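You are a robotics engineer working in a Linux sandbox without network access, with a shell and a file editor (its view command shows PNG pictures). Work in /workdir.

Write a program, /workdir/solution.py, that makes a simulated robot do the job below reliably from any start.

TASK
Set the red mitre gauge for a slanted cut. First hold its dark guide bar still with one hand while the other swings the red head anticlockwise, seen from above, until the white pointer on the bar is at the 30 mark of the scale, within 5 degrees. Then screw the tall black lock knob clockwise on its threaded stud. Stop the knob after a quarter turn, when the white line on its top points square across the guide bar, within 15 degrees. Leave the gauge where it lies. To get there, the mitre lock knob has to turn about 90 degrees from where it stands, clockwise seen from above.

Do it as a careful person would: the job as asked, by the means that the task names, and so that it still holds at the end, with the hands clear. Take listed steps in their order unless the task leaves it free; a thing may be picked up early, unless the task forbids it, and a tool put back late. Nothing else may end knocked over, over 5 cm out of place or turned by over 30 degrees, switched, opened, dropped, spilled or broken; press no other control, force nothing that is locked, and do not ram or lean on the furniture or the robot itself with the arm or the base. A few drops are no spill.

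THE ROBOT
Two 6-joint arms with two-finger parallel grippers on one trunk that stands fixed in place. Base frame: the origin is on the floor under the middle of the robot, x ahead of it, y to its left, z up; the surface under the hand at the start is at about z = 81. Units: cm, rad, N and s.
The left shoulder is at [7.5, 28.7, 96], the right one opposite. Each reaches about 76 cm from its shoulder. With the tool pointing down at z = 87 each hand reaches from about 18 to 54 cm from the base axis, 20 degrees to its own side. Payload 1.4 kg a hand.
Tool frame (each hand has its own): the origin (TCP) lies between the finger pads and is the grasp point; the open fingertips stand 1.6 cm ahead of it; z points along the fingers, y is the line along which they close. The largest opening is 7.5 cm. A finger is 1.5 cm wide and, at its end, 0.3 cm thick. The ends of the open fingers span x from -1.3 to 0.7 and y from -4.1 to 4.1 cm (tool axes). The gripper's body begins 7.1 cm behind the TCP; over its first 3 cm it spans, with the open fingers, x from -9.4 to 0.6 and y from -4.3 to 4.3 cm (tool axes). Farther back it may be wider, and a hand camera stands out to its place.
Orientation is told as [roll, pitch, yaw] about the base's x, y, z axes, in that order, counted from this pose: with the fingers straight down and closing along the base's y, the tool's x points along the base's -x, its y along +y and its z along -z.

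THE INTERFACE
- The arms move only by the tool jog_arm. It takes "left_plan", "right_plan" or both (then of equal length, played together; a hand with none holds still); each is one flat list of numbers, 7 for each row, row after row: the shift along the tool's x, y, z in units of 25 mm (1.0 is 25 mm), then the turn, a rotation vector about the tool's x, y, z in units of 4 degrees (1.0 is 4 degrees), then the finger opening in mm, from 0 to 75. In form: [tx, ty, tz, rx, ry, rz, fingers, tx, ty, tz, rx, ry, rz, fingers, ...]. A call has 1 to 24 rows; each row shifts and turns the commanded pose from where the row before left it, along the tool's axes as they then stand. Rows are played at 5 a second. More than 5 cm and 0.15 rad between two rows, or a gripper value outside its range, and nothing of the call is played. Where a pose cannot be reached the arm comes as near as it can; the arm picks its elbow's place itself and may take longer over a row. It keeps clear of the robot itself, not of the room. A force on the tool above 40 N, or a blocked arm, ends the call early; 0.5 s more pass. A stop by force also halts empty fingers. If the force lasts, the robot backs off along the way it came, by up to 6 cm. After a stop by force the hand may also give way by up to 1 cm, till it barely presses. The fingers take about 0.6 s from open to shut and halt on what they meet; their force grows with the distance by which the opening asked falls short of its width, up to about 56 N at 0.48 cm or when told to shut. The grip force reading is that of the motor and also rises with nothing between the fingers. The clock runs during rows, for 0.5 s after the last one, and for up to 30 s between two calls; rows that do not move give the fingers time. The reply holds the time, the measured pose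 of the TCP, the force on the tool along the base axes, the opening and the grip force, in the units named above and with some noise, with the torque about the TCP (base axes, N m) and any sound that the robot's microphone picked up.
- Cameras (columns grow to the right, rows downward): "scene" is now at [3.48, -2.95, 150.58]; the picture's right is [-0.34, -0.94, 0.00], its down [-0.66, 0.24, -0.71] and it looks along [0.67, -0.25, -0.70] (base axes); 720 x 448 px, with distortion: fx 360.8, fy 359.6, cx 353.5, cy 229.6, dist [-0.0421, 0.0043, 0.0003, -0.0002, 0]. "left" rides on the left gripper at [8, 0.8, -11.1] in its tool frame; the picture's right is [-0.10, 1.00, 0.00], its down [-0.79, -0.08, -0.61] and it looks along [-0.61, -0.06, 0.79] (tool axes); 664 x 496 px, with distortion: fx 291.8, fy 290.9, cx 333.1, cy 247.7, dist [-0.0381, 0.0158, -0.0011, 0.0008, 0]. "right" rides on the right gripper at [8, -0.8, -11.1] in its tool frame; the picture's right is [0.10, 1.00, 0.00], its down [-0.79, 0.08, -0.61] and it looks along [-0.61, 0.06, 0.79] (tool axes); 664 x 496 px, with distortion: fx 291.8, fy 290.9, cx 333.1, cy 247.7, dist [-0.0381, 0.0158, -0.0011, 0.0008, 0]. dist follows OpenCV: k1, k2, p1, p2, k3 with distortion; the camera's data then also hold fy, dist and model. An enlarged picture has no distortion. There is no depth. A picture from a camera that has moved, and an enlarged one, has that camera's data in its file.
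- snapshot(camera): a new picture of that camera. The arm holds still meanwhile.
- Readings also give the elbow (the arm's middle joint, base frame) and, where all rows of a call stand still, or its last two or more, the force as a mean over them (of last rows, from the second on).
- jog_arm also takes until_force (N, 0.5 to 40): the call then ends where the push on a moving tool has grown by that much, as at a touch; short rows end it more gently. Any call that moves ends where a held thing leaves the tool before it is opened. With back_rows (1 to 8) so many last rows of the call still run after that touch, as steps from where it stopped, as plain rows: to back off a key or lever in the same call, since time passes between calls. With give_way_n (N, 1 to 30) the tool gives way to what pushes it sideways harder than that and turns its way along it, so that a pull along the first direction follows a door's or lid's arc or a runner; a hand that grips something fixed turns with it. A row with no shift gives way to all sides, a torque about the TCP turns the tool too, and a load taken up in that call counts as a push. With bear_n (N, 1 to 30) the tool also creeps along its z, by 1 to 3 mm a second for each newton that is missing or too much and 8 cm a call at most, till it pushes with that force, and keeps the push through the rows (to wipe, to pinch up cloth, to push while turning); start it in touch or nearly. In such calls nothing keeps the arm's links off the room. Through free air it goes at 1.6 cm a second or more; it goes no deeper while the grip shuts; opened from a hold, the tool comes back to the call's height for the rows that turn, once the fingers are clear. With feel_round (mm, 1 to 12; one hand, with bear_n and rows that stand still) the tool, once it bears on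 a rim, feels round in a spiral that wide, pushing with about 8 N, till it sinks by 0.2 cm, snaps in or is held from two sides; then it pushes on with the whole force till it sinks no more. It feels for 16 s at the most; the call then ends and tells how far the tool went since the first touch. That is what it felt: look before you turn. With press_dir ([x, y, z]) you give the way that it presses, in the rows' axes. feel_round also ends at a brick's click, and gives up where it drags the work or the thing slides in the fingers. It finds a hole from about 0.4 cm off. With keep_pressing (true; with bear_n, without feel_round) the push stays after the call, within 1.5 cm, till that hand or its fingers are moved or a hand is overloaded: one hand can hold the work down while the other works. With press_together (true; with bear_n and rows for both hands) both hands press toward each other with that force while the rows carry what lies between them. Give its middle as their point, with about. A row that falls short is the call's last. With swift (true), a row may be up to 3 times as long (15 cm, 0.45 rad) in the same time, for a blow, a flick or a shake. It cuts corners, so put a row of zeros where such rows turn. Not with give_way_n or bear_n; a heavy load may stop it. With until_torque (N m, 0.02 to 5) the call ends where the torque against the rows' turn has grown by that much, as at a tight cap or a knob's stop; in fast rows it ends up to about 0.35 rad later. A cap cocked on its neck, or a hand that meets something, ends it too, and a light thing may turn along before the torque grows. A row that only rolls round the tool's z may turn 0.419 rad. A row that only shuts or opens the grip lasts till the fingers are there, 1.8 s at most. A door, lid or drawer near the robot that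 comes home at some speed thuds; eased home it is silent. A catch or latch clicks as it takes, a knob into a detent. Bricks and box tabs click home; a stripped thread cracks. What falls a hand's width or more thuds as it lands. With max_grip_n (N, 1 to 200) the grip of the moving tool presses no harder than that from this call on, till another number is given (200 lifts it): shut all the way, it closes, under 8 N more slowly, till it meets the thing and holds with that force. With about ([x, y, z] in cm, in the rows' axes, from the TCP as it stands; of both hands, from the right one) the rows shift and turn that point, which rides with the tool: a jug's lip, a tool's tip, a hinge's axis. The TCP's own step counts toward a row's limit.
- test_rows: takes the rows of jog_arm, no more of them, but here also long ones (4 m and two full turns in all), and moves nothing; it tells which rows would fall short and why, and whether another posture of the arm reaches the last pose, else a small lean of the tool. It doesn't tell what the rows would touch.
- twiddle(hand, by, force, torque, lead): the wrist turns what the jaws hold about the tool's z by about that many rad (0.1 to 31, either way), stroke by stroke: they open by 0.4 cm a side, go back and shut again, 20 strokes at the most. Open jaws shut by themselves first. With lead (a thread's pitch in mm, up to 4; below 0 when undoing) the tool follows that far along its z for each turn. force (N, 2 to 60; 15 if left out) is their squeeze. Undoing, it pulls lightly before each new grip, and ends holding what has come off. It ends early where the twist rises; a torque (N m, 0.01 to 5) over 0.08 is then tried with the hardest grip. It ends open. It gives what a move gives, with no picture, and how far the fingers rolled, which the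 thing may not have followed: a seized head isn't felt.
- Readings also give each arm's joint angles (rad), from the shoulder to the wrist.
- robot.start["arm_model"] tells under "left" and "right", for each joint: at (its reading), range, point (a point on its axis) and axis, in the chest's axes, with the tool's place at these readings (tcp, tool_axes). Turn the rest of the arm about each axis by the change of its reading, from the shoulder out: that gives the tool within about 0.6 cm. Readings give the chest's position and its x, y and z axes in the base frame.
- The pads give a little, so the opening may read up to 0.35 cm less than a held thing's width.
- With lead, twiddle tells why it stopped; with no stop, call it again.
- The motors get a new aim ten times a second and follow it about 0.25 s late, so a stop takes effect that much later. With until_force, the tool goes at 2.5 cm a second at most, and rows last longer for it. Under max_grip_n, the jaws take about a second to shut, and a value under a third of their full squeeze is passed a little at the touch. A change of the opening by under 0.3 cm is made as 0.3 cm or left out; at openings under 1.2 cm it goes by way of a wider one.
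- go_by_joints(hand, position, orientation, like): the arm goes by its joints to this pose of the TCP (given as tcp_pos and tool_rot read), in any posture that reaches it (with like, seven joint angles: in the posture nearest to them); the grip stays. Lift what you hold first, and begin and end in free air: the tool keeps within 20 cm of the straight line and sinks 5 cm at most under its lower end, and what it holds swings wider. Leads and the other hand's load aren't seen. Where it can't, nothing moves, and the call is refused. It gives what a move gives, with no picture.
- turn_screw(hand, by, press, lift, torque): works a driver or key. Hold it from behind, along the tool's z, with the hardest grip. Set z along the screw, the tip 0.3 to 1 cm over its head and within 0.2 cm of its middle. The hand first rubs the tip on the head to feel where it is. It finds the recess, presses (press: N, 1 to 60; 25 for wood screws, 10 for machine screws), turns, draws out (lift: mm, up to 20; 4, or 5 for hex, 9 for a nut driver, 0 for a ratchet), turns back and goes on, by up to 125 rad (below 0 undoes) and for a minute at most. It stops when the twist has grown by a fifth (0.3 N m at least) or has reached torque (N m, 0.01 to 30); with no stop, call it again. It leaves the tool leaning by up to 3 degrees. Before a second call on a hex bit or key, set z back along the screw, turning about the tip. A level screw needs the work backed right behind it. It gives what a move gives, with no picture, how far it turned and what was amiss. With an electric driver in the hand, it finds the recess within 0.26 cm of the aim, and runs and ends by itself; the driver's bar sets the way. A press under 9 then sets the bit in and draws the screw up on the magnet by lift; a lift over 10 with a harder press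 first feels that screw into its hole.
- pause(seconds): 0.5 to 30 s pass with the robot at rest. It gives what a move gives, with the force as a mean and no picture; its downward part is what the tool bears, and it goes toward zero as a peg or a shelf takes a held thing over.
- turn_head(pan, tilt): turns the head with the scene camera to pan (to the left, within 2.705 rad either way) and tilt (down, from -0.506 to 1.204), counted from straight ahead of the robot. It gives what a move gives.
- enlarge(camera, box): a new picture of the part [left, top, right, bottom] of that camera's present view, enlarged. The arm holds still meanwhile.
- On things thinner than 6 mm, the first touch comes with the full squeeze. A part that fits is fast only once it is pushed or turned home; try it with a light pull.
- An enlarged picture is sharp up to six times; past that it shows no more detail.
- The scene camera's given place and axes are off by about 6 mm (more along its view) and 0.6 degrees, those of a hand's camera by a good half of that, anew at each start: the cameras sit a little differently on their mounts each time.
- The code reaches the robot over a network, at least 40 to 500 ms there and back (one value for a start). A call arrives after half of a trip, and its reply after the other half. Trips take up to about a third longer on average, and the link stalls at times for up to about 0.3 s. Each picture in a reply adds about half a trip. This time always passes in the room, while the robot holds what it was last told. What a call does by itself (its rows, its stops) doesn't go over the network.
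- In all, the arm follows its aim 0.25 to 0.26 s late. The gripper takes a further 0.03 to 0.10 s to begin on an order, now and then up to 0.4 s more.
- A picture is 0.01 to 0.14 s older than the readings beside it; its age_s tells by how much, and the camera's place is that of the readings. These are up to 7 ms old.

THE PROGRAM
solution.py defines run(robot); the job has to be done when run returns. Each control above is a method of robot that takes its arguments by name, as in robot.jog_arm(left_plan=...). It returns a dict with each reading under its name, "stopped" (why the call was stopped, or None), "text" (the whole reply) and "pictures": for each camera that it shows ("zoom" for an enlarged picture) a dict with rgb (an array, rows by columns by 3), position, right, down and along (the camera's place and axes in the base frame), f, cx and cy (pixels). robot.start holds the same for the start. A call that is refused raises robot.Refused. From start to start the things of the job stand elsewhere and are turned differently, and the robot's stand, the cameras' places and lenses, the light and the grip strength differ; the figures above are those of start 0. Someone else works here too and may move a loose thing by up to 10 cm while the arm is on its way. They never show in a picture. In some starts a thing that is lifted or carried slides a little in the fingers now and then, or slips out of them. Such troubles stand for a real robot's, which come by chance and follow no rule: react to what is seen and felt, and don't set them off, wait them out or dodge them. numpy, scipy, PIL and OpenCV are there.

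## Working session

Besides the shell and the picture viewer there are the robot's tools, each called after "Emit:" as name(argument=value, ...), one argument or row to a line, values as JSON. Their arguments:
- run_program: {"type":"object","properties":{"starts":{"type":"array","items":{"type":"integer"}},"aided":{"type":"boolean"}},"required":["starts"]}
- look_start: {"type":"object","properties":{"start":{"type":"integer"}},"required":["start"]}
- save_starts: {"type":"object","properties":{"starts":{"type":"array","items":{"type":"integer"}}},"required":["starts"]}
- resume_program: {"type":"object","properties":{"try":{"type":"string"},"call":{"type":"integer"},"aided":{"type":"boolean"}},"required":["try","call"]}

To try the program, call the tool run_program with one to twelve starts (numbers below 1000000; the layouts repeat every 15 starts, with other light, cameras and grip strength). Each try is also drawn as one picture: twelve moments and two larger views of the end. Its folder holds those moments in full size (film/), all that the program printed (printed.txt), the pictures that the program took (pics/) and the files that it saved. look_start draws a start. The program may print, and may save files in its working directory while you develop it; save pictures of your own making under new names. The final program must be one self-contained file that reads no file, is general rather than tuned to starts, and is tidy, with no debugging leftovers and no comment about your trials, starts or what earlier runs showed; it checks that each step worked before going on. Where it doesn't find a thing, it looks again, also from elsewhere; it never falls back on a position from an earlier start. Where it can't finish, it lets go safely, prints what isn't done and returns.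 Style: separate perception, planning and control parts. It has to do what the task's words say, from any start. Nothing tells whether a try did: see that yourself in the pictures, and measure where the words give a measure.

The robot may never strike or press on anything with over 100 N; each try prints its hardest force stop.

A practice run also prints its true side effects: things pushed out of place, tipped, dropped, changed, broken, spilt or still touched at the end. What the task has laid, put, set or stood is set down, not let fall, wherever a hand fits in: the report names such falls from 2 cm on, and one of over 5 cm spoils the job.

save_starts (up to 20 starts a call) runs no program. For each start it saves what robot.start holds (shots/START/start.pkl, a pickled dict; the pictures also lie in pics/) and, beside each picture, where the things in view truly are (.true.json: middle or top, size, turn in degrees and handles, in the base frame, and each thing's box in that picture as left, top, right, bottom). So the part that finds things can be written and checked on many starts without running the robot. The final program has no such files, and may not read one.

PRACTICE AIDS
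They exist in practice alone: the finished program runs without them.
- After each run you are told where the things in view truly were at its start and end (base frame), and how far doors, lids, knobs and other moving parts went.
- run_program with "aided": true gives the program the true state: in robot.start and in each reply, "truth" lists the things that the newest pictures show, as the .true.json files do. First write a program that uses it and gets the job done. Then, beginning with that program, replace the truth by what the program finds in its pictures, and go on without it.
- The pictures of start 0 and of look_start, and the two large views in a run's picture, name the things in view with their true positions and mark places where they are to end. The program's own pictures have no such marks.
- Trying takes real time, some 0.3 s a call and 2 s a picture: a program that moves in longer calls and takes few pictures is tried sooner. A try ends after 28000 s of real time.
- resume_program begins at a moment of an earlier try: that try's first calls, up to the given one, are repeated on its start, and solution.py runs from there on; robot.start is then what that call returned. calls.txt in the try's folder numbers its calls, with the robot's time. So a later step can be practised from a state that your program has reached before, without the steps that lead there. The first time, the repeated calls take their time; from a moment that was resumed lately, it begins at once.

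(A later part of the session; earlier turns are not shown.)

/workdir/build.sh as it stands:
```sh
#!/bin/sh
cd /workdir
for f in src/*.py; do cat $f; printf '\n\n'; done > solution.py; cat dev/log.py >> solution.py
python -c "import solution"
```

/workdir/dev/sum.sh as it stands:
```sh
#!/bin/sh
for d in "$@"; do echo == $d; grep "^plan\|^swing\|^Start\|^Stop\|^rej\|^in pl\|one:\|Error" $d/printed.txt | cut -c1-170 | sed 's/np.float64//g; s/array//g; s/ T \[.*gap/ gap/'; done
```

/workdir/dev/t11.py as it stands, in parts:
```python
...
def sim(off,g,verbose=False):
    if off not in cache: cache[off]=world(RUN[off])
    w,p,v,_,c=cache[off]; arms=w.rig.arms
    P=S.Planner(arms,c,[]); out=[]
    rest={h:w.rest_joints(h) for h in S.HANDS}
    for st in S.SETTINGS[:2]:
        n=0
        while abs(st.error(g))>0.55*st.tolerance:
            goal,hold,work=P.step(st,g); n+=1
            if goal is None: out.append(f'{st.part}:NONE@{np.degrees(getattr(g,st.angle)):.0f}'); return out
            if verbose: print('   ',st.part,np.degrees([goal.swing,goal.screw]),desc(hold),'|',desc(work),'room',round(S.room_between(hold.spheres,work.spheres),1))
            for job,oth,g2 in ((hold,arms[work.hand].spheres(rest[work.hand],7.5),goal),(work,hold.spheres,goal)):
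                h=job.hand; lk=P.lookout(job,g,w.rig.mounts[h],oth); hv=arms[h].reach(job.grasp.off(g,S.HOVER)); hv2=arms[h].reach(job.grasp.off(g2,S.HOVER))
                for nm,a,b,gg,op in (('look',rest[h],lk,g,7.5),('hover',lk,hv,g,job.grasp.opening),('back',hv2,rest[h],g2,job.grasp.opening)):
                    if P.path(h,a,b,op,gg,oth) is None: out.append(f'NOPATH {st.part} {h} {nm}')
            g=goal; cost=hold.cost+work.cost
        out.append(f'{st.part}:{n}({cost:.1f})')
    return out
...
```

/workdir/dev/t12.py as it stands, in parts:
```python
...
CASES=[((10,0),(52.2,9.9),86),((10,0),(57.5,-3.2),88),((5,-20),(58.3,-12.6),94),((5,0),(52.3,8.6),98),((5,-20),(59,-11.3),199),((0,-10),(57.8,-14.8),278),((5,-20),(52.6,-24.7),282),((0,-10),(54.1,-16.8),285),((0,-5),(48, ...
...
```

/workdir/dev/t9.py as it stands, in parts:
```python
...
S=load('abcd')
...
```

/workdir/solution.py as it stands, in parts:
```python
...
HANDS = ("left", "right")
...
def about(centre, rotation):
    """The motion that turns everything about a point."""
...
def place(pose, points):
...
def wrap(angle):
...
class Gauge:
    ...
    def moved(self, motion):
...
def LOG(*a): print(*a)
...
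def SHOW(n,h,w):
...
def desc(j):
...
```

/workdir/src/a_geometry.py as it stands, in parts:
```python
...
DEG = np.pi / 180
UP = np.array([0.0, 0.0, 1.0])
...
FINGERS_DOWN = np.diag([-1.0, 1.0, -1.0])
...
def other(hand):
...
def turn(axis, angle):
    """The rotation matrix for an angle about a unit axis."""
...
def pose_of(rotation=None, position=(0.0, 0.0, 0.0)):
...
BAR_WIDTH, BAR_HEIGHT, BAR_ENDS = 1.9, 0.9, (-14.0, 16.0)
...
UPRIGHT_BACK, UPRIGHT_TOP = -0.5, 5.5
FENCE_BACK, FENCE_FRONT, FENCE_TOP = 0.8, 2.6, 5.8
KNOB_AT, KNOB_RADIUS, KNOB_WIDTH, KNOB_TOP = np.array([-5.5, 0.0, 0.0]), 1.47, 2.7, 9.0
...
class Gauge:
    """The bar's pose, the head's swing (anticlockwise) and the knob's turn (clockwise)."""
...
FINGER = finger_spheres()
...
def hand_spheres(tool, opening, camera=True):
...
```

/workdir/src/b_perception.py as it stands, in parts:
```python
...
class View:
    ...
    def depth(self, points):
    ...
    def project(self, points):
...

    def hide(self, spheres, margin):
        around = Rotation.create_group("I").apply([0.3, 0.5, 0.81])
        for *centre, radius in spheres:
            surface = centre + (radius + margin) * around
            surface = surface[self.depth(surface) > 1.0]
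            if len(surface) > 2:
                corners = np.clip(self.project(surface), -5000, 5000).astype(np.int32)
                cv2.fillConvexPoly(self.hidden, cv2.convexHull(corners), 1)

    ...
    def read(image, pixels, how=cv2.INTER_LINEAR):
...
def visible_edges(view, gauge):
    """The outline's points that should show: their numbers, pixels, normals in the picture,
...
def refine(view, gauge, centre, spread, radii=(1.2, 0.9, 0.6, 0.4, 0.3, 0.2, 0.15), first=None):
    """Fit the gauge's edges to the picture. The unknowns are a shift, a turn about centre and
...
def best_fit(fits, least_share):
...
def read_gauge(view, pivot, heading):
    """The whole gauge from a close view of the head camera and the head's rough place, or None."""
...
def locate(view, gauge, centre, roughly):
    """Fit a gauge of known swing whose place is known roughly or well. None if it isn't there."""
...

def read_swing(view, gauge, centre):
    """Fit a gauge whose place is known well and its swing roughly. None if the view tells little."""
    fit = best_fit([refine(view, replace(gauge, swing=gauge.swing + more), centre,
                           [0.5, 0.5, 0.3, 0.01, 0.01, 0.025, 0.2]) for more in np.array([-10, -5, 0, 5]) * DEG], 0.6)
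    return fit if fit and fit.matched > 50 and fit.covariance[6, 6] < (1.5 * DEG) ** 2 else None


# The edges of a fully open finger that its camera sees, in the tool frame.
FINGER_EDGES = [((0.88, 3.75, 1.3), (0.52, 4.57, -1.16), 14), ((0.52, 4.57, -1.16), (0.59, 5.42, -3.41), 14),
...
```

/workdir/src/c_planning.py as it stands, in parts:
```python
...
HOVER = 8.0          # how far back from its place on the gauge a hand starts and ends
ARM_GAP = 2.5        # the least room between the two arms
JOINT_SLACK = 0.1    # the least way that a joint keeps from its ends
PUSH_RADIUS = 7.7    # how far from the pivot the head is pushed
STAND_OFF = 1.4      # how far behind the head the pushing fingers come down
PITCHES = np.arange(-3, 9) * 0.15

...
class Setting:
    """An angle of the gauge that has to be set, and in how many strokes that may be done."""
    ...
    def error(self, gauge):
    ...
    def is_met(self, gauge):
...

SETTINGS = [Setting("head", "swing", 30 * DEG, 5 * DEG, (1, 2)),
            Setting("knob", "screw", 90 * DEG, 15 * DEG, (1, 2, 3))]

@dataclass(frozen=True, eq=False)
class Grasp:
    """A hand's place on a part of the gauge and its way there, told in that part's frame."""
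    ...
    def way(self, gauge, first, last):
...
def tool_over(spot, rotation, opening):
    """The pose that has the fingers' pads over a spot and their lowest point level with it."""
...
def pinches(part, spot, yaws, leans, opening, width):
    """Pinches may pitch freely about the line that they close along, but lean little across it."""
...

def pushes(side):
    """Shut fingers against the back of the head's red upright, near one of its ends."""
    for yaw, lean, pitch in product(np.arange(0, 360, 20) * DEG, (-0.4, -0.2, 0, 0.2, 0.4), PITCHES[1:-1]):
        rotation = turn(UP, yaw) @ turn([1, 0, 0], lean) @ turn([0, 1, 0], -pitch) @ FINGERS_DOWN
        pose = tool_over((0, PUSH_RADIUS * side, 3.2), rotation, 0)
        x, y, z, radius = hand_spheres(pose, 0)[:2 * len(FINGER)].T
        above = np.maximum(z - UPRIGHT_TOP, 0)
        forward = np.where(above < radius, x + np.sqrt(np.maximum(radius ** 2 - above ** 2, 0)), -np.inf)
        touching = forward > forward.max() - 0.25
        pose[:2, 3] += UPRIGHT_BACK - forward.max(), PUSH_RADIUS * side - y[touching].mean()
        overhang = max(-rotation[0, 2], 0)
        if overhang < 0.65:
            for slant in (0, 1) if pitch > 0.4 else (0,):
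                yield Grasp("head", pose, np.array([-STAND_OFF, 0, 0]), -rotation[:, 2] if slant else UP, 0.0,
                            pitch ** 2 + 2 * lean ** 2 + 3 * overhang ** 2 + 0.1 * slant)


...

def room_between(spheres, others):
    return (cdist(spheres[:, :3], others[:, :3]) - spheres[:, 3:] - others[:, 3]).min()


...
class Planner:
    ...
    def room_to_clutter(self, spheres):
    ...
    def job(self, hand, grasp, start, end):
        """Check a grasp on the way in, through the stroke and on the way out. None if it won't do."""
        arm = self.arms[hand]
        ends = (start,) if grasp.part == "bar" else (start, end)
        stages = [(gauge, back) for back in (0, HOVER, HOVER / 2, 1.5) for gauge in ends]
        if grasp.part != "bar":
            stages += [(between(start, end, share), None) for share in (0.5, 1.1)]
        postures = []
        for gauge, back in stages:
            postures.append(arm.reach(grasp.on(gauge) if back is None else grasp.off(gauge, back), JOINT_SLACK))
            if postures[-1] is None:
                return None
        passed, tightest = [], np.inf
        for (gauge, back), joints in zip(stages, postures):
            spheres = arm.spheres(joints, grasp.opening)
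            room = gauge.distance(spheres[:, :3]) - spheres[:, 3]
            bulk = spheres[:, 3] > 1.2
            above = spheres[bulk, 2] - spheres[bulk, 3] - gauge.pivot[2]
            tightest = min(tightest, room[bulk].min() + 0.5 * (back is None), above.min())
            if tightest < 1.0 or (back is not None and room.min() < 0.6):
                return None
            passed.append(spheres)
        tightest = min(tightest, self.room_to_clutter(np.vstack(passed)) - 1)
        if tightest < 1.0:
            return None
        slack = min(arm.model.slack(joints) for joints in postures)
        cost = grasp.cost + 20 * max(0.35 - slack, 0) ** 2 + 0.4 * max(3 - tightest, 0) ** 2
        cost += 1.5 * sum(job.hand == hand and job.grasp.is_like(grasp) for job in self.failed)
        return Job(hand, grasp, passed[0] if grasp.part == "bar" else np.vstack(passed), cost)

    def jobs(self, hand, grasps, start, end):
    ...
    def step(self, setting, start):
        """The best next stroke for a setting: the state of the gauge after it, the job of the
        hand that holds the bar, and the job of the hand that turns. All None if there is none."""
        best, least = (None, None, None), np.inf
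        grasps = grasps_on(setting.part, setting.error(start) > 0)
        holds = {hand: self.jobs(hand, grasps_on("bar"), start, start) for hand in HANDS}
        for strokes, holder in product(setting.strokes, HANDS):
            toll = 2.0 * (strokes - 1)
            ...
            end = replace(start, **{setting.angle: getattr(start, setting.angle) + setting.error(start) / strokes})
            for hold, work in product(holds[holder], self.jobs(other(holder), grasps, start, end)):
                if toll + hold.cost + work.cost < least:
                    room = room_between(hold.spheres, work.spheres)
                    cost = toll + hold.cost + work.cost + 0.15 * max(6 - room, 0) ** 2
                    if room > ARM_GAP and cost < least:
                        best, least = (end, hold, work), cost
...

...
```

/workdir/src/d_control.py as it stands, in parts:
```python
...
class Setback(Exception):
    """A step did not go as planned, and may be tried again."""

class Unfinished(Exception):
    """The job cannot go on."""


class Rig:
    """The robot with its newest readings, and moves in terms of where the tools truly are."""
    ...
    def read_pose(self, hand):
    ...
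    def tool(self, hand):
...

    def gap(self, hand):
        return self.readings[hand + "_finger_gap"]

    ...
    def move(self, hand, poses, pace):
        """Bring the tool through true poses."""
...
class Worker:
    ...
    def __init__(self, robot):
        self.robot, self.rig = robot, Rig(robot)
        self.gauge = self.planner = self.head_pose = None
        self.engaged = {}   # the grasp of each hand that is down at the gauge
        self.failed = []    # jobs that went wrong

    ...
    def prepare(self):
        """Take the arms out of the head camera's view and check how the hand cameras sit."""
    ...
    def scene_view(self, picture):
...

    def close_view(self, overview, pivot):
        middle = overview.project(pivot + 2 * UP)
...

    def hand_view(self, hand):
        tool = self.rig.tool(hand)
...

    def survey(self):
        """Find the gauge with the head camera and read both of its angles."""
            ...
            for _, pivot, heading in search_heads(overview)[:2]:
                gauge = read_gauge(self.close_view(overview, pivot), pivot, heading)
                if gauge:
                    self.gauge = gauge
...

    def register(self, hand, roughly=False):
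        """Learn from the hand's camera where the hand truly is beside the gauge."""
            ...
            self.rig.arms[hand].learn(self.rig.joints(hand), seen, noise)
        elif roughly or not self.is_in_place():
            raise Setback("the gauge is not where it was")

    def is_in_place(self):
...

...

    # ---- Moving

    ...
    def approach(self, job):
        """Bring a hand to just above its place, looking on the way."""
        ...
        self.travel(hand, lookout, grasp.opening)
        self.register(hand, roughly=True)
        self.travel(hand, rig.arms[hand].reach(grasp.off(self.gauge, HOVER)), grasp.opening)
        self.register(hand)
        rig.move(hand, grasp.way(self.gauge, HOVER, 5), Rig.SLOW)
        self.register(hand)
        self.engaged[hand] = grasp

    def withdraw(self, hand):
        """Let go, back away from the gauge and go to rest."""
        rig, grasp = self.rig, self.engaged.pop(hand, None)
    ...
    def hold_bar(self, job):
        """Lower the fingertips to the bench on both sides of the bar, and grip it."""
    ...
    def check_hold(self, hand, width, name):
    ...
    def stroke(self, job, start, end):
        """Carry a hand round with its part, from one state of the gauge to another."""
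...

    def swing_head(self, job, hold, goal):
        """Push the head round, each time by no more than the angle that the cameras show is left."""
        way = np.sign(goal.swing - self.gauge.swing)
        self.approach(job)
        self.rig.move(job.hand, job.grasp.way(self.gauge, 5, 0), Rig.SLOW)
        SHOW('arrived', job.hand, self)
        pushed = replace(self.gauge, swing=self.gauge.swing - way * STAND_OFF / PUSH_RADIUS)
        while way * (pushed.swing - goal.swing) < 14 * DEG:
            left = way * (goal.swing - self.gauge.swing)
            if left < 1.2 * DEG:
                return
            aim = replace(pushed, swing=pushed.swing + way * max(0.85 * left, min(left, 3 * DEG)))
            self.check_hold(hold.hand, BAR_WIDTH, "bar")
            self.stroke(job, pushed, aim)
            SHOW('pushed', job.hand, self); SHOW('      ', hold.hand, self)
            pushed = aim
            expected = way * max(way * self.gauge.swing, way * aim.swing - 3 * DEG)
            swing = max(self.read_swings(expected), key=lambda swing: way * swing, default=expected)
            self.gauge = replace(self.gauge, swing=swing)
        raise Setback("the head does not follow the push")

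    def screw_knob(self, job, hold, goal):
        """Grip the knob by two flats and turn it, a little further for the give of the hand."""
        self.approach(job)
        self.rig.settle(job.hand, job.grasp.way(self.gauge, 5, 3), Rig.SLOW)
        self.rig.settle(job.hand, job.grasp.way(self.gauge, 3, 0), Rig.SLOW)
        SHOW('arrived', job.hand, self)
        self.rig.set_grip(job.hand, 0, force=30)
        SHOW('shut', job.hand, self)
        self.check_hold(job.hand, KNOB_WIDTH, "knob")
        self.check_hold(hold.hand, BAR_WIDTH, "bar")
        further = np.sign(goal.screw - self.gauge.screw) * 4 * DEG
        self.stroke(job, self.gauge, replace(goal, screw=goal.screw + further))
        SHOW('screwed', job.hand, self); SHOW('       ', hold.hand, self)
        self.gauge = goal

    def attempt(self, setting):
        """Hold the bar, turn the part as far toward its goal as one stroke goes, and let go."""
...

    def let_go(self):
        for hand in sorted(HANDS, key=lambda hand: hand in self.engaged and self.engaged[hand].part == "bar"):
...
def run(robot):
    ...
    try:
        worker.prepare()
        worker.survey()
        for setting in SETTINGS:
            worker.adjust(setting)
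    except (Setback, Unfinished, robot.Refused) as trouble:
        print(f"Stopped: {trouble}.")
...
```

```bash
cd /workdir && python3 - <<'E'
p='src/c_planning.py'; s=open(p).read()
old=s[s.index('def pushes(side):'):s.index('def room_between')]
new='''def pushes(face, top, along, way, extra_cost):
    """Shut fingers against the head's upright face at x = face, pushing along x or against it."""
    for yaw, lean, pitch in product(np.arange(0, 360, 20) * DEG, (-0.4, -0.2, 0, 0.2, 0.4), PITCHES[1:-2]):
        rotation = turn(UP, yaw) @ turn([1, 0, 0], lean) @ turn([0, 1, 0], -pitch) @ FINGERS_DOWN
        overhang = max(-way * rotation[0, 2], 0)
        if overhang > 0.65:
            continue
        pose = tool_over((0, along, 3.2), rotation, 0)
        x, y, z, radius = hand_spheres(pose, 0)[:2 * len(FINGER)].T
        above = np.maximum(z - top, 0)
        forward = np.where(above < radius, way * x + np.sqrt(np.abs(radius ** 2 - above ** 2)), -np.inf)
        touching = forward > forward.max() - 0.25
        pose[:2, 3] += face - way * forward.max(), along - y[touching].mean()
        for slant in (0, 1) if pitch > 0.4 else (0,):
            cost = extra_cost + pitch ** 2 + 2 * lean ** 2 + 3 * overhang ** 2 + 0.1 * slant
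            way_out = -rotation[:, 2] if slant else UP
            yield Grasp("head", pose, np.array([-way * STAND_OFF, 0, 0]), way_out, 0.0, cost)


def grasps_on(part, sense=1):
    """The head is pushed on its red upright, and only failing that on the fence that it carries."""
    if part == "head":
        return [*pushes(UPRIGHT_BACK, UPRIGHT_TOP, -7.7 * sense, 1, 0),
                *pushes(FENCE_FRONT, FENCE_TOP, 13 * sense, -1, 7)]
    if part == "knob":
        flats = (22.5 + 45 * np.arange(8)) * DEG
        return list(pinches(part, (0, 0, 6.7), flats, np.arange(-2, 3) * 0.1, 5.4, KNOB_WIDTH))
    return [grasp for x in (14.3, 12.5, 10.5, 8.5)
            for grasp in pinches(part, (x, 0, 0), (0, np.pi), np.arange(-3, 4) * 0.1, 4.6, BAR_WIDTH)]


'''
s=s.replace(old,new)
s=s.replace("PITCHES = np.arange(-3, 9) * 0.15","PITCHES = np.arange(-3, 10) * 0.15")
s=s.replace("PUSH_RADIUS = 7.7    # how far from the pivot the head is pushed\n","")
s=s.replace("ARM_GAP = 2.5 ","ARM_GAP = 1.2 ")
s=s.replace("grasps = grasps_on(setting.part, setting.error(start) > 0)","grasps = grasps_on(setting.part, np.sign(setting.error(start)))")
s=s.replace('''            for hold, work in product(holds[holder], self.jobs(other(holder), grasps, start, end)):
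''','''            hopeful = [grasp for grasp in grasps if toll + grasp.cost < least]
            for hold, work in product(holds[holder], self.jobs(other(holder), hopeful, start, end)):
''')
s=s.replace('''cost = toll + hold.cost + work.cost + 0.15 * max(6 - room, 0) ** 2
''','''crowding = 0.15 * max(6 - room, 0) ** 2 + 2 * max(3 - room, 0) ** 2
                    cost = toll + hold.cost + work.cost + crowding
''')
s=s.replace('''self.room_to_clutter(np.vstack(passed)) - 1)
        if tightest < 1.0:''','''self.room_to_clutter(np.vstack(passed)) - 1)
        if tightest < 0:''')
open(p,'w').write(s)
E
cat > dev/t13.py <<'E'
from t12 import *
for off,p,y in CASES[int(sys.argv[1])::2]:
    t=time.time(); g=S.Gauge(S.pose_of(S.turn(S.UP,y*S.DEG),np.r_[p,81.])); print(off,p,y,sim(off,g,True),f'{time.time()-t:.0f}s',flush=True)
E
cd dev; (OMP_NUM_THREADS=1 python3 t13.py 0 > o1.txt 2>&1 & OMP_NUM_THREADS=1 python3 t13.py 1 > o2.txt 2>&1; wait); cat o1.txt o2.txt
```

```text
    head [30.  0.] l at[14.4  0.1  1.8] yaw-0 p-0.15 l-0.10 sl0.10 c0.70 | r at[ 3.8 12.8  4.9] yaw-0 p0.45 l-0.20 sl0.49 c9.16 room 5.1
    knob [30. 45.] l at[14.5  0.1  1.8] yaw180 p0.30 l0.10 sl0.10 c0.34 | r at[-0.4  0.2  8.3] yaw-22 p0.60 l0.00 sl0.60 c0.62 room 7.5
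    knob [30. 90.] l at[14.5  0.1  1.8] yaw180 p0.30 l0.10 sl0.10 c0.34 | r at[-0.4 -0.2  8.3] yaw23 p0.60 l0.00 sl0.60 c0.62 room 7.5
(10, 0) (52.2, 9.9) 86 ['head:1(9.9)', 'knob:2(1.0)'] 9s
    head [15.  0.] l at[12.8  0.2  2. ] yaw180 p0.45 l0.30 sl0.30 c5.05 | r at[-1.5 -7.4  4.7] yaw-80 p0.75 l0.00 sl0.75 c2.22 room 3.2
    head [22.5  0. ] l at[12.8  0.2  2. ] yaw180 p0.45 l0.30 sl0.30 c5.05 | r at[-1.5 -7.4  4.7] yaw-80 p0.75 l0.00 sl0.75 c2.50 room 2.9
    head [30.  0.] l at[10.8  0.2  2. ] yaw180 p0.45 l0.30 sl0.54 c3.63 | r at[ 4.4 12.9  4.9] yaw-160 p0.45 l0.20 sl0.00 c7.63 room 5.8
    knob [30. 90.] l at[10.8  0.2  2. ] yaw180 p0.45 l0.30 sl0.54 c3.63 | r at[-0.4  0.2  8.5] yaw-22 p0.60 l-0.10 sl0.61 c0.88 room 3.0
(5, -20) (58.3, -12.6) 94 ['head:3(11.3)', 'knob:1(4.5)'] 42s
    head [30.  0.] r at[14.8  0.1  1.7] yaw180 p0.60 l0.10 sl0.10 c0.61 | l at[-1.9 -7.4  4.7] yaw140 p0.75 l-0.40 sl0.83 c2.55 room 2.7
(5, -20) (59, -11.3) 199 ['head:1(3.2)', 'knob:NONE@0'] 8s
    head [15.  0.] r at[14.2 -0.2  2. ] yaw180 p-0.15 l-0.30 sl0.30 c3.82 | l at[-2.2 -7.6  4.6] yaw-20 p0.90 l0.40 sl0.96 c1.78 room 2.9
(5, -20) (52.6, -24.7) 282 ['head:NONE@15'] 3s
    head [30.  0.] r at[8.4 0.  1.6] yaw-0 p0.15 l0.00 sl0.00 c1.87 | l at[-2.2 -7.6  4.6] yaw-20 p0.90 l0.40 sl0.00 c1.23 room 3.6
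    knob [30. 45.] r at[ 8.5 -0.1  1.7] yaw-0 p-0.00 l0.10 sl0.10 c3.42 | l at[-0.7 -0.3  7.8] yaw23 p1.20 l0.00 sl1.20 c2.20 room 3.3
    knob [30. 90.] r at[ 8.5 -0.1  1.7] yaw-0 p-0.00 l0.10 sl0.10 c3.42 | l at[-0.3 -0.7  7.8] yaw68 p1.20 l0.00 sl1.20 c2.20 room 3.3
(0, -5) (48, -8.7) 289 ['head:1(3.1)', 'knob:2(5.6)'] 20s
    head [30.  0.] l at[14.6  0.1  1.9] yaw180 p0.45 l0.20 sl0.20 c1.29 | r at[ 4.3 13.6  4.9] yaw-120 p0.30 l0.20 sl0.00 c8.08 room 4.3
    knob [30. 90.] l at[14.6  0.1  1.9] yaw180 p0.45 l0.20 sl0.20 c1.29 | r at[-0.6  0.2  8.1] yaw-22 p0.90 l0.00 sl0.00 c0.82 room 6.6
(10, 0) (57.5, -3.2) 88 ['head:1(9.4)', 'knob:1(2.1)'] 7s
    head [30.  0.] l at[14.4  0.   1.6] yaw-0 p-0.15 l0.00 sl0.00 c0.52 | r at[ 3.9 12.9  4.9] yaw-40 p0.45 l-0.20 sl0.49 c8.11 room 5.9
    knob [30. 90.] l at[14.5 -0.   1.7] yaw180 p0.30 l0.00 sl0.00 c0.18 | r at[-0.6  0.2  8.3] yaw-22 p0.90 l0.10 sl0.90 c1.24 room 5.7
(5, 0) (52.3, 8.6) 98 ['head:1(8.6)', 'knob:1(1.4)'] 7s
    head [30.  0.] r at[ 8.4 -0.2  1.9] yaw-0 p0.15 l0.20 sl0.20 c4.49 | l at[-2.1 -7.8  4.6] yaw-0 p0.90 l0.40 sl0.96 c1.25 room 2.5
(0, -10) (57.8, -14.8) 278 ['head:1(5.7)', 'knob:NONE@0'] 5s
(0, -10) (54.1, -16.8) 285 ['head:NONE@0'] 1s
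```

```bash
cd /workdir && cat > dev/t14.py <<'E'
from t12 import *
old=S.grasps_on
def presses():
    for x,yaw,lean,pitch in S.product((14.5,11,8),np.arange(0,360,30)*S.DEG,(-0.3,0,0.3),(0,0.3,0.6,0.9)):
        R=S.turn(S.UP,yaw)@S.turn([1,0,0],lean)@S.turn([0,1,0],-pitch)@S.FINGERS_DOWN
        yield S.Grasp('bar',S.tool_over((x,0,1.6),R,0),np.zeros(3),S.UP,0.0,8+pitch**2+2*lean**2)
S.grasps_on=lambda part,sense=1: old(part,sense)+(list(presses()) if part=='bar' else [])
for off,p,y in CASES[4:][int(sys.argv[1])::2]:
    t=time.time(); g=S.Gauge(S.pose_of(S.turn(S.UP,y*S.DEG),np.r_[p,81.])); print(off,p,y,sim(off,g,True),f'{time.time()-t:.0f}s',flush=True)
E
cd dev; (OMP_NUM_THREADS=1 python3 t14.py 0 > o1.txt 2>&1 & OMP_NUM_THREADS=1 python3 t14.py 1 > o2.txt 2>&1; wait); cat o1.txt o2.txt
```

```text
    head [30.  0.] r at[14.8  0.1  1.7] yaw180 p0.60 l0.10 sl0.10 c0.61 | l at[-1.9 -7.4  4.7] yaw140 p0.75 l-0.40 sl0.83 c2.55 room 2.7
(5, -20) (59, -11.3) 199 ['head:1(3.2)', 'knob:NONE@0'] 12s
    head [15.  0.] r at[14.2 -0.2  2. ] yaw180 p-0.15 l-0.30 sl0.30 c3.82 | l at[-2.2 -7.6  4.6] yaw-20 p0.90 l0.40 sl0.96 c1.78 room 2.9
(5, -20) (52.6, -24.7) 282 ['head:NONE@15'] 5s
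    head [30.  0.] r at[8.4 0.  1.6] yaw-0 p0.15 l0.00 sl0.00 c1.87 | l at[-2.2 -7.6  4.6] yaw-20 p0.90 l0.40 sl0.00 c1.23 room 3.6
    knob [30. 45.] r at[ 8.5 -0.1  1.7] yaw-0 p-0.00 l0.10 sl0.10 c3.42 | l at[-0.7 -0.3  7.8] yaw23 p1.20 l0.00 sl1.20 c2.20 room 3.3
    knob [30. 90.] r at[ 8.5 -0.1  1.7] yaw-0 p-0.00 l0.10 sl0.10 c3.42 | l at[-0.3 -0.7  7.8] yaw68 p1.20 l0.00 sl1.20 c2.20 room 3.3
(0, -5) (48, -8.7) 289 ['head:1(3.1)', 'knob:2(5.6)'] 23s
    head [30.  0.] r at[ 8.4 -0.2  1.9] yaw-0 p0.15 l0.20 sl0.20 c4.49 | l at[-2.1 -7.8  4.6] yaw-0 p0.90 l0.40 sl0.96 c1.25 room 2.5
    knob [30. 45.] r at[ 8.1 -0.3  3.3] yaw60 p0.30 l0.30 sl0.00 c8.73 | l at[-0.3 -0.6  8. ] yaw68 p1.05 l0.00 sl0.00 c1.11 room 5.8
    knob [30. 90.] r at[ 8.1 -0.3  3.3] yaw60 p0.30 l0.30 sl0.00 c8.73 | l at[ 0.3 -0.6  8. ] yaw112 p1.05 l0.00 sl0.00 c1.11 room 5.8
(0, -10) (57.8, -14.8) 278 ['head:1(5.7)', 'knob:2(9.8)'] 10s
    head [30.  0.] r at[10.9 -0.3  3.3] yaw120 p0.30 l-0.30 sl0.00 c9.12 | l at[-2.1 -7.5  4.6] yaw-40 p0.90 l0.40 sl0.96 c1.93 room 3.4
    knob [30. 45.] r at[10.8 -0.2  3.3] yaw90 p0.30 l-0.30 sl0.00 c8.59 | l at[-0.3 -0.6  8.2] yaw68 p1.05 l-0.10 sl1.05 c1.56 room 3.9
    knob [30. 90.] r at[10.8 -0.2  3.3] yaw90 p0.30 l-0.30 sl0.00 c8.59 | l at[ 0.2 -0.7  8.2] yaw112 p1.05 l-0.10 sl1.05 c1.56 room 3.9
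(0, -10) (54.1, -16.8) 285 ['head:1(11.0)', 'knob:2(10.2)'] 10s
```

```bash
cd /workdir && python3 - <<'E'
p='src/b_perception.py'; s=open(p).read()
old=s[s.index('def read_swing('):s.index('# The edges of a fully open finger')]
new='''def read_swing(view, gauge, centre, doubt):
    """Fit a gauge whose place is known to about doubt and whose swing is known roughly.
    None if the view tells little."""
    spread = np.r_[doubt * np.array([1, 1, 0.6, 0.02, 0.02, 0.05]), 0.2]
    fit = best_fit([refine(view, replace(gauge, swing=gauge.swing + more), centre, spread)
                    for more in np.array([-10, -5, 0, 5]) * DEG], 0.6)
    return fit if fit and fit.matched > 50 and fit.covariance[6, 6] < (1.5 * DEG) ** 2 else None


def has_moved(view, gauge):
    """Whether the head camera shows the gauge gone from its place. Not so if it shows too little."""
    if len(visible_edges(view, gauge)[0]) < 120:
        LOG('moved? too little')
        return False
    fit = locate(view, gauge, gauge.pivot, roughly=False)
    LOG('moved?', fit and (fit.gauge.pivot - gauge.pivot, np.degrees(wrap(fit.gauge.yaw - gauge.yaw)).round(1), fit.matched, round(fit.share, 2)))
    return fit is None or np.linalg.norm((fit.gauge.pivot - gauge.pivot)[:2]) > 0.8


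'''
s=s.replace(old,new); open(p,'w').write(s)

p='src/c_planning.py'; s=open(p).read()
old=s[s.index('SETTINGS = ['):s.index('@dataclass(frozen=True, eq=False)\nclass Grasp')]
new='''SWUNG = Setting("head", "swing", 30 * DEG, 5 * DEG, (1, 2))
LOCKED = Setting("knob", "screw", 90 * DEG, 15 * DEG, (1, 2, 3))
UNLOCKED = replace(LOCKED, goal=0.0)


'''
s=s.replace(old,new); open(p,'w').write(s)

p='src/d_control.py'; s=open(p).read()
s=s.replace('''class Unfinished(Exception):''','''class Blocked(Setback):
    """Something stands in the way of the swinging fence."""


class Unfinished(Exception):''')
s=s.replace('''    def gap(self, hand):''','''    def lag(self, hand):
        return np.linalg.norm((self.aims[hand] - self.read_pose(hand))[:2, 3])

    def gap(self, hand):''')
s=s.replace('''        self.gauge = self.planner = self.head_pose = None
''','''        self.gauge = self.planner = self.head_pose = self.box = None
        self.turned = 0.0   # how far the whole gauge has been turned to free its fence
''')
old=s[s.index('    def close_view(self, overview, pivot):'):s.index('    def hand_view(')]
s=s.replace(old,'''    def close_view(self):
        return self.scene_view(self.robot.enlarge(camera="scene", box=self.box)["pictures"]["zoom"])

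''')
s=s.replace('''                gauge = read_gauge(self.close_view(overview, pivot), pivot, heading)
''','''                self.box = overview.box_round(pivot + 2 * UP, 16)
                gauge = read_gauge(self.close_view(), pivot, heading)
''')
old=s[s.index('        elif roughly or not self.is_in_place():'):s.index('    # ---- Moving')]
s=s.replace(old,'''        elif roughly:
            raise Setback(f"the {hand} hand's camera does not show the gauge")
        else:
            self.check_place()

    def check_place(self):
        if has_moved(self.close_view(), self.gauge):
            raise Setback("the gauge is not where it was")

    def look_at_swing(self, expected):
        """The head's swing, as a mean over the cameras that show it."""
        guess = replace(self.gauge, swing=expected)
        fits = [read_swing(self.close_view(), guess, guess.pivot, 0.25)]
        fits += [read_swing(self.hand_view(hand), guess, self.rig.tool(hand)[:3, 3], 0.5) for hand in HANDS]
        LOG('swing', np.degrees(expected).round(1), [fit and (np.degrees([fit.gauge.swing, fit.covariance[6, 6] ** 0.5]), fit.matched, round(fit.share, 2)) for fit in fits])
        readings = [(fit.gauge.swing, 1 / fit.covariance[6, 6]) for fit in fits if fit]
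        swings, weights = zip(*readings or [(expected, 1)])
        return np.average(swings, weights=weights)

''')
s=s.replace('''        self.register(hand, roughly=True)
''','''        if not self.engaged:
            self.check_place()
        self.register(hand, roughly=True)
''')
s=s.replace('''        rig.move(hand, grasp.way(self.gauge, HOVER, 5), Rig.SLOW)
        self.register(hand)
        self.engaged[hand] = grasp
''','''        self.engaged[hand] = grasp
        rig.move(hand, grasp.way(self.gauge, HOVER, 5), Rig.SLOW)
        self.register(hand)
''')
old=s[s.index('    def swing_head('):s.index('    def screw_knob(')]
s=s.replace(old,'''    def swing_head(self, job, hold, goal):
        """Push the head round, each time by no more than the angle that the cameras show is left."""
        sense = np.sign(goal.swing - self.gauge.swing)
        self.approach(job)
        self.rig.move(job.hand, job.grasp.way(self.gauge, 5, 0), Rig.SLOW)
        SHOW('arrived', job.hand, self)
        aim = replace(self.gauge, swing=self.gauge.swing - sense * STAND_OFF / abs(job.grasp.pose[1, 3]))
        while (left := sense * (goal.swing - self.gauge.swing)) > 0.7 * DEG:
            if sense * (aim.swing - self.gauge.swing) > 12 * DEG:
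                trouble = Blocked if self.rig.lag(job.hand) > 0.9 else Setback
                raise trouble("the head does not follow the push")
            step = np.clip(left, 1.5 * DEG, max(3 * DEG, 0.85 * left))
            pushed, aim = aim, replace(aim, swing=aim.swing + sense * step)
            self.check_hold(hold.hand, BAR_WIDTH, "bar")
            self.stroke(job, pushed, aim)
            SHOW('pushed', job.hand, self); SHOW('      ', hold.hand, self)
            expected = sense * max(sense * self.gauge.swing, sense * aim.swing - 2 * DEG)
            self.gauge = replace(self.gauge, swing=self.look_at_swing(expected))

    def make_room(self, hand):
        """Turn the held gauge on the spot, just far enough for the fence to finish its swing."""
        angle = SWUNG.error(self.gauge) + np.sign(SWUNG.error(self.gauge)) * 3 * DEG
        self.turned += abs(angle)
        if self.turned > 22 * DEG:
            raise Unfinished("something stands in the way of the fence")
        print(f"The fence is blocked: turning the gauge on the spot by {abs(angle) / DEG:.0f} degrees.")
        self.check_hold(hand, BAR_WIDTH, "bar")
        motions = [about(self.gauge.pivot, turn(UP, -angle * share)) for share in (0.25, 0.5, 0.75, 1)]
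        self.rig.trims[hand] = np.zeros(6)
        self.rig.move(hand, [motion @ self.rig.tool(hand) for motion in motions], Rig.SLOW)
        SHOW('turned', hand, self)
        self.gauge = self.gauge.moved(motions[-1])

''')
old=s[s.index('    def attempt('):s.index('    def let_go(')]
s=s.replace(old,'''    def attempt(self, goal, hold, work):
        """Hold the bar, turn the head or the knob by one stroke, and let go."""
        LOG('plan', work.grasp.part, np.degrees([goal.swing, goal.screw]), desc(hold), '|', desc(work), 'room', round(room_between(hold.spheres, work.spheres), 1))
        job = hold
        try:
            self.hold_bar(hold)
            job = work
            (self.swing_head if work.grasp.part == "head" else self.screw_knob)(work, hold, goal)
        except Blocked:
            self.withdraw(work.hand)
            self.make_room(hold.hand)
        except Setback as setback:
            print(f"Starting the step again: {setback}.")
            self.failed.append(job)
        self.withdraw(work.hand)
        self.withdraw(hold.hand)

    def adjust(self, setting):
        """Work on a part until the head camera shows it well within its tolerance."""
        for _ in range(12):
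            if abs(setting.error(self.gauge)) < 0.55 * setting.tolerance:
                return
            step = self.planner.step(setting, self.gauge)
            if step is None:
                break
            self.attempt(*step)
            self.survey()
        if not setting.is_met(self.gauge):
            raise Unfinished(f"the hands could not bring the {setting.part} to its mark")

    def work(self):
        """Swing the head, then lock it. If it has slipped by then, unlock it and do both again."""
        self.prepare()
        self.survey()
        self.adjust(SWUNG)
        self.adjust(LOCKED)
        if not SWUNG.is_met(self.gauge):
            for setting in (UNLOCKED, SWUNG, LOCKED):
                self.adjust(setting)

''')
s=s.replace('''        worker.prepare()
        worker.survey()
        for setting in SETTINGS:
            worker.adjust(setting)
''','''        worker.work()
''').replace("    for setting in SETTINGS:\n        if worker.gauge","    for setting in (SWUNG, LOCKED):\n        if worker.gauge")
open(p,'w').write(s)

p='src/c_planning.py'; s=open(p).read()
s=s.replace("and the job of the hand that turns. All None if there is none.","and the job of the hand that turns. None if there is none.").replace("best, least = (None, None, None), np.inf","best, least = None, np.inf")
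open(p,'w').write(s)
p='src/b_perception.py'; s=open(p).read()
s=s.replace('''    def hide(self, spheres, margin):''','''    def box_round(self, point, radius):
        middle, half = self.project(point), radius * self.focal[0] / self.depth(point)
        return np.clip(np.r_[middle - half, middle + half], 0, np.tile(self.size - 1, 2)).tolist()

    def hide(self, spheres, margin):''')
open(p,'w').write(s)
p='dev/t11.py'; s=open(p).read()
s=s.replace("S.SETTINGS[:2]","(S.SWUNG,S.LOCKED)").replace("P.step(st,g); n+=1","P.step(st,g) or (None,)*3; n+=1"); open(p,'w').write(s)
E
sed -i 's/\^in pl/^moved\\|^survey\\|^The /' dev/sum.sh; ./build.sh; python3 -c "import ast;ast.parse(open('/workdir/solution.py').read())"; python3 -m pyflakes solution.py 2>/dev/null | head; python3 --version
```

```text
Python 3.13.15
```

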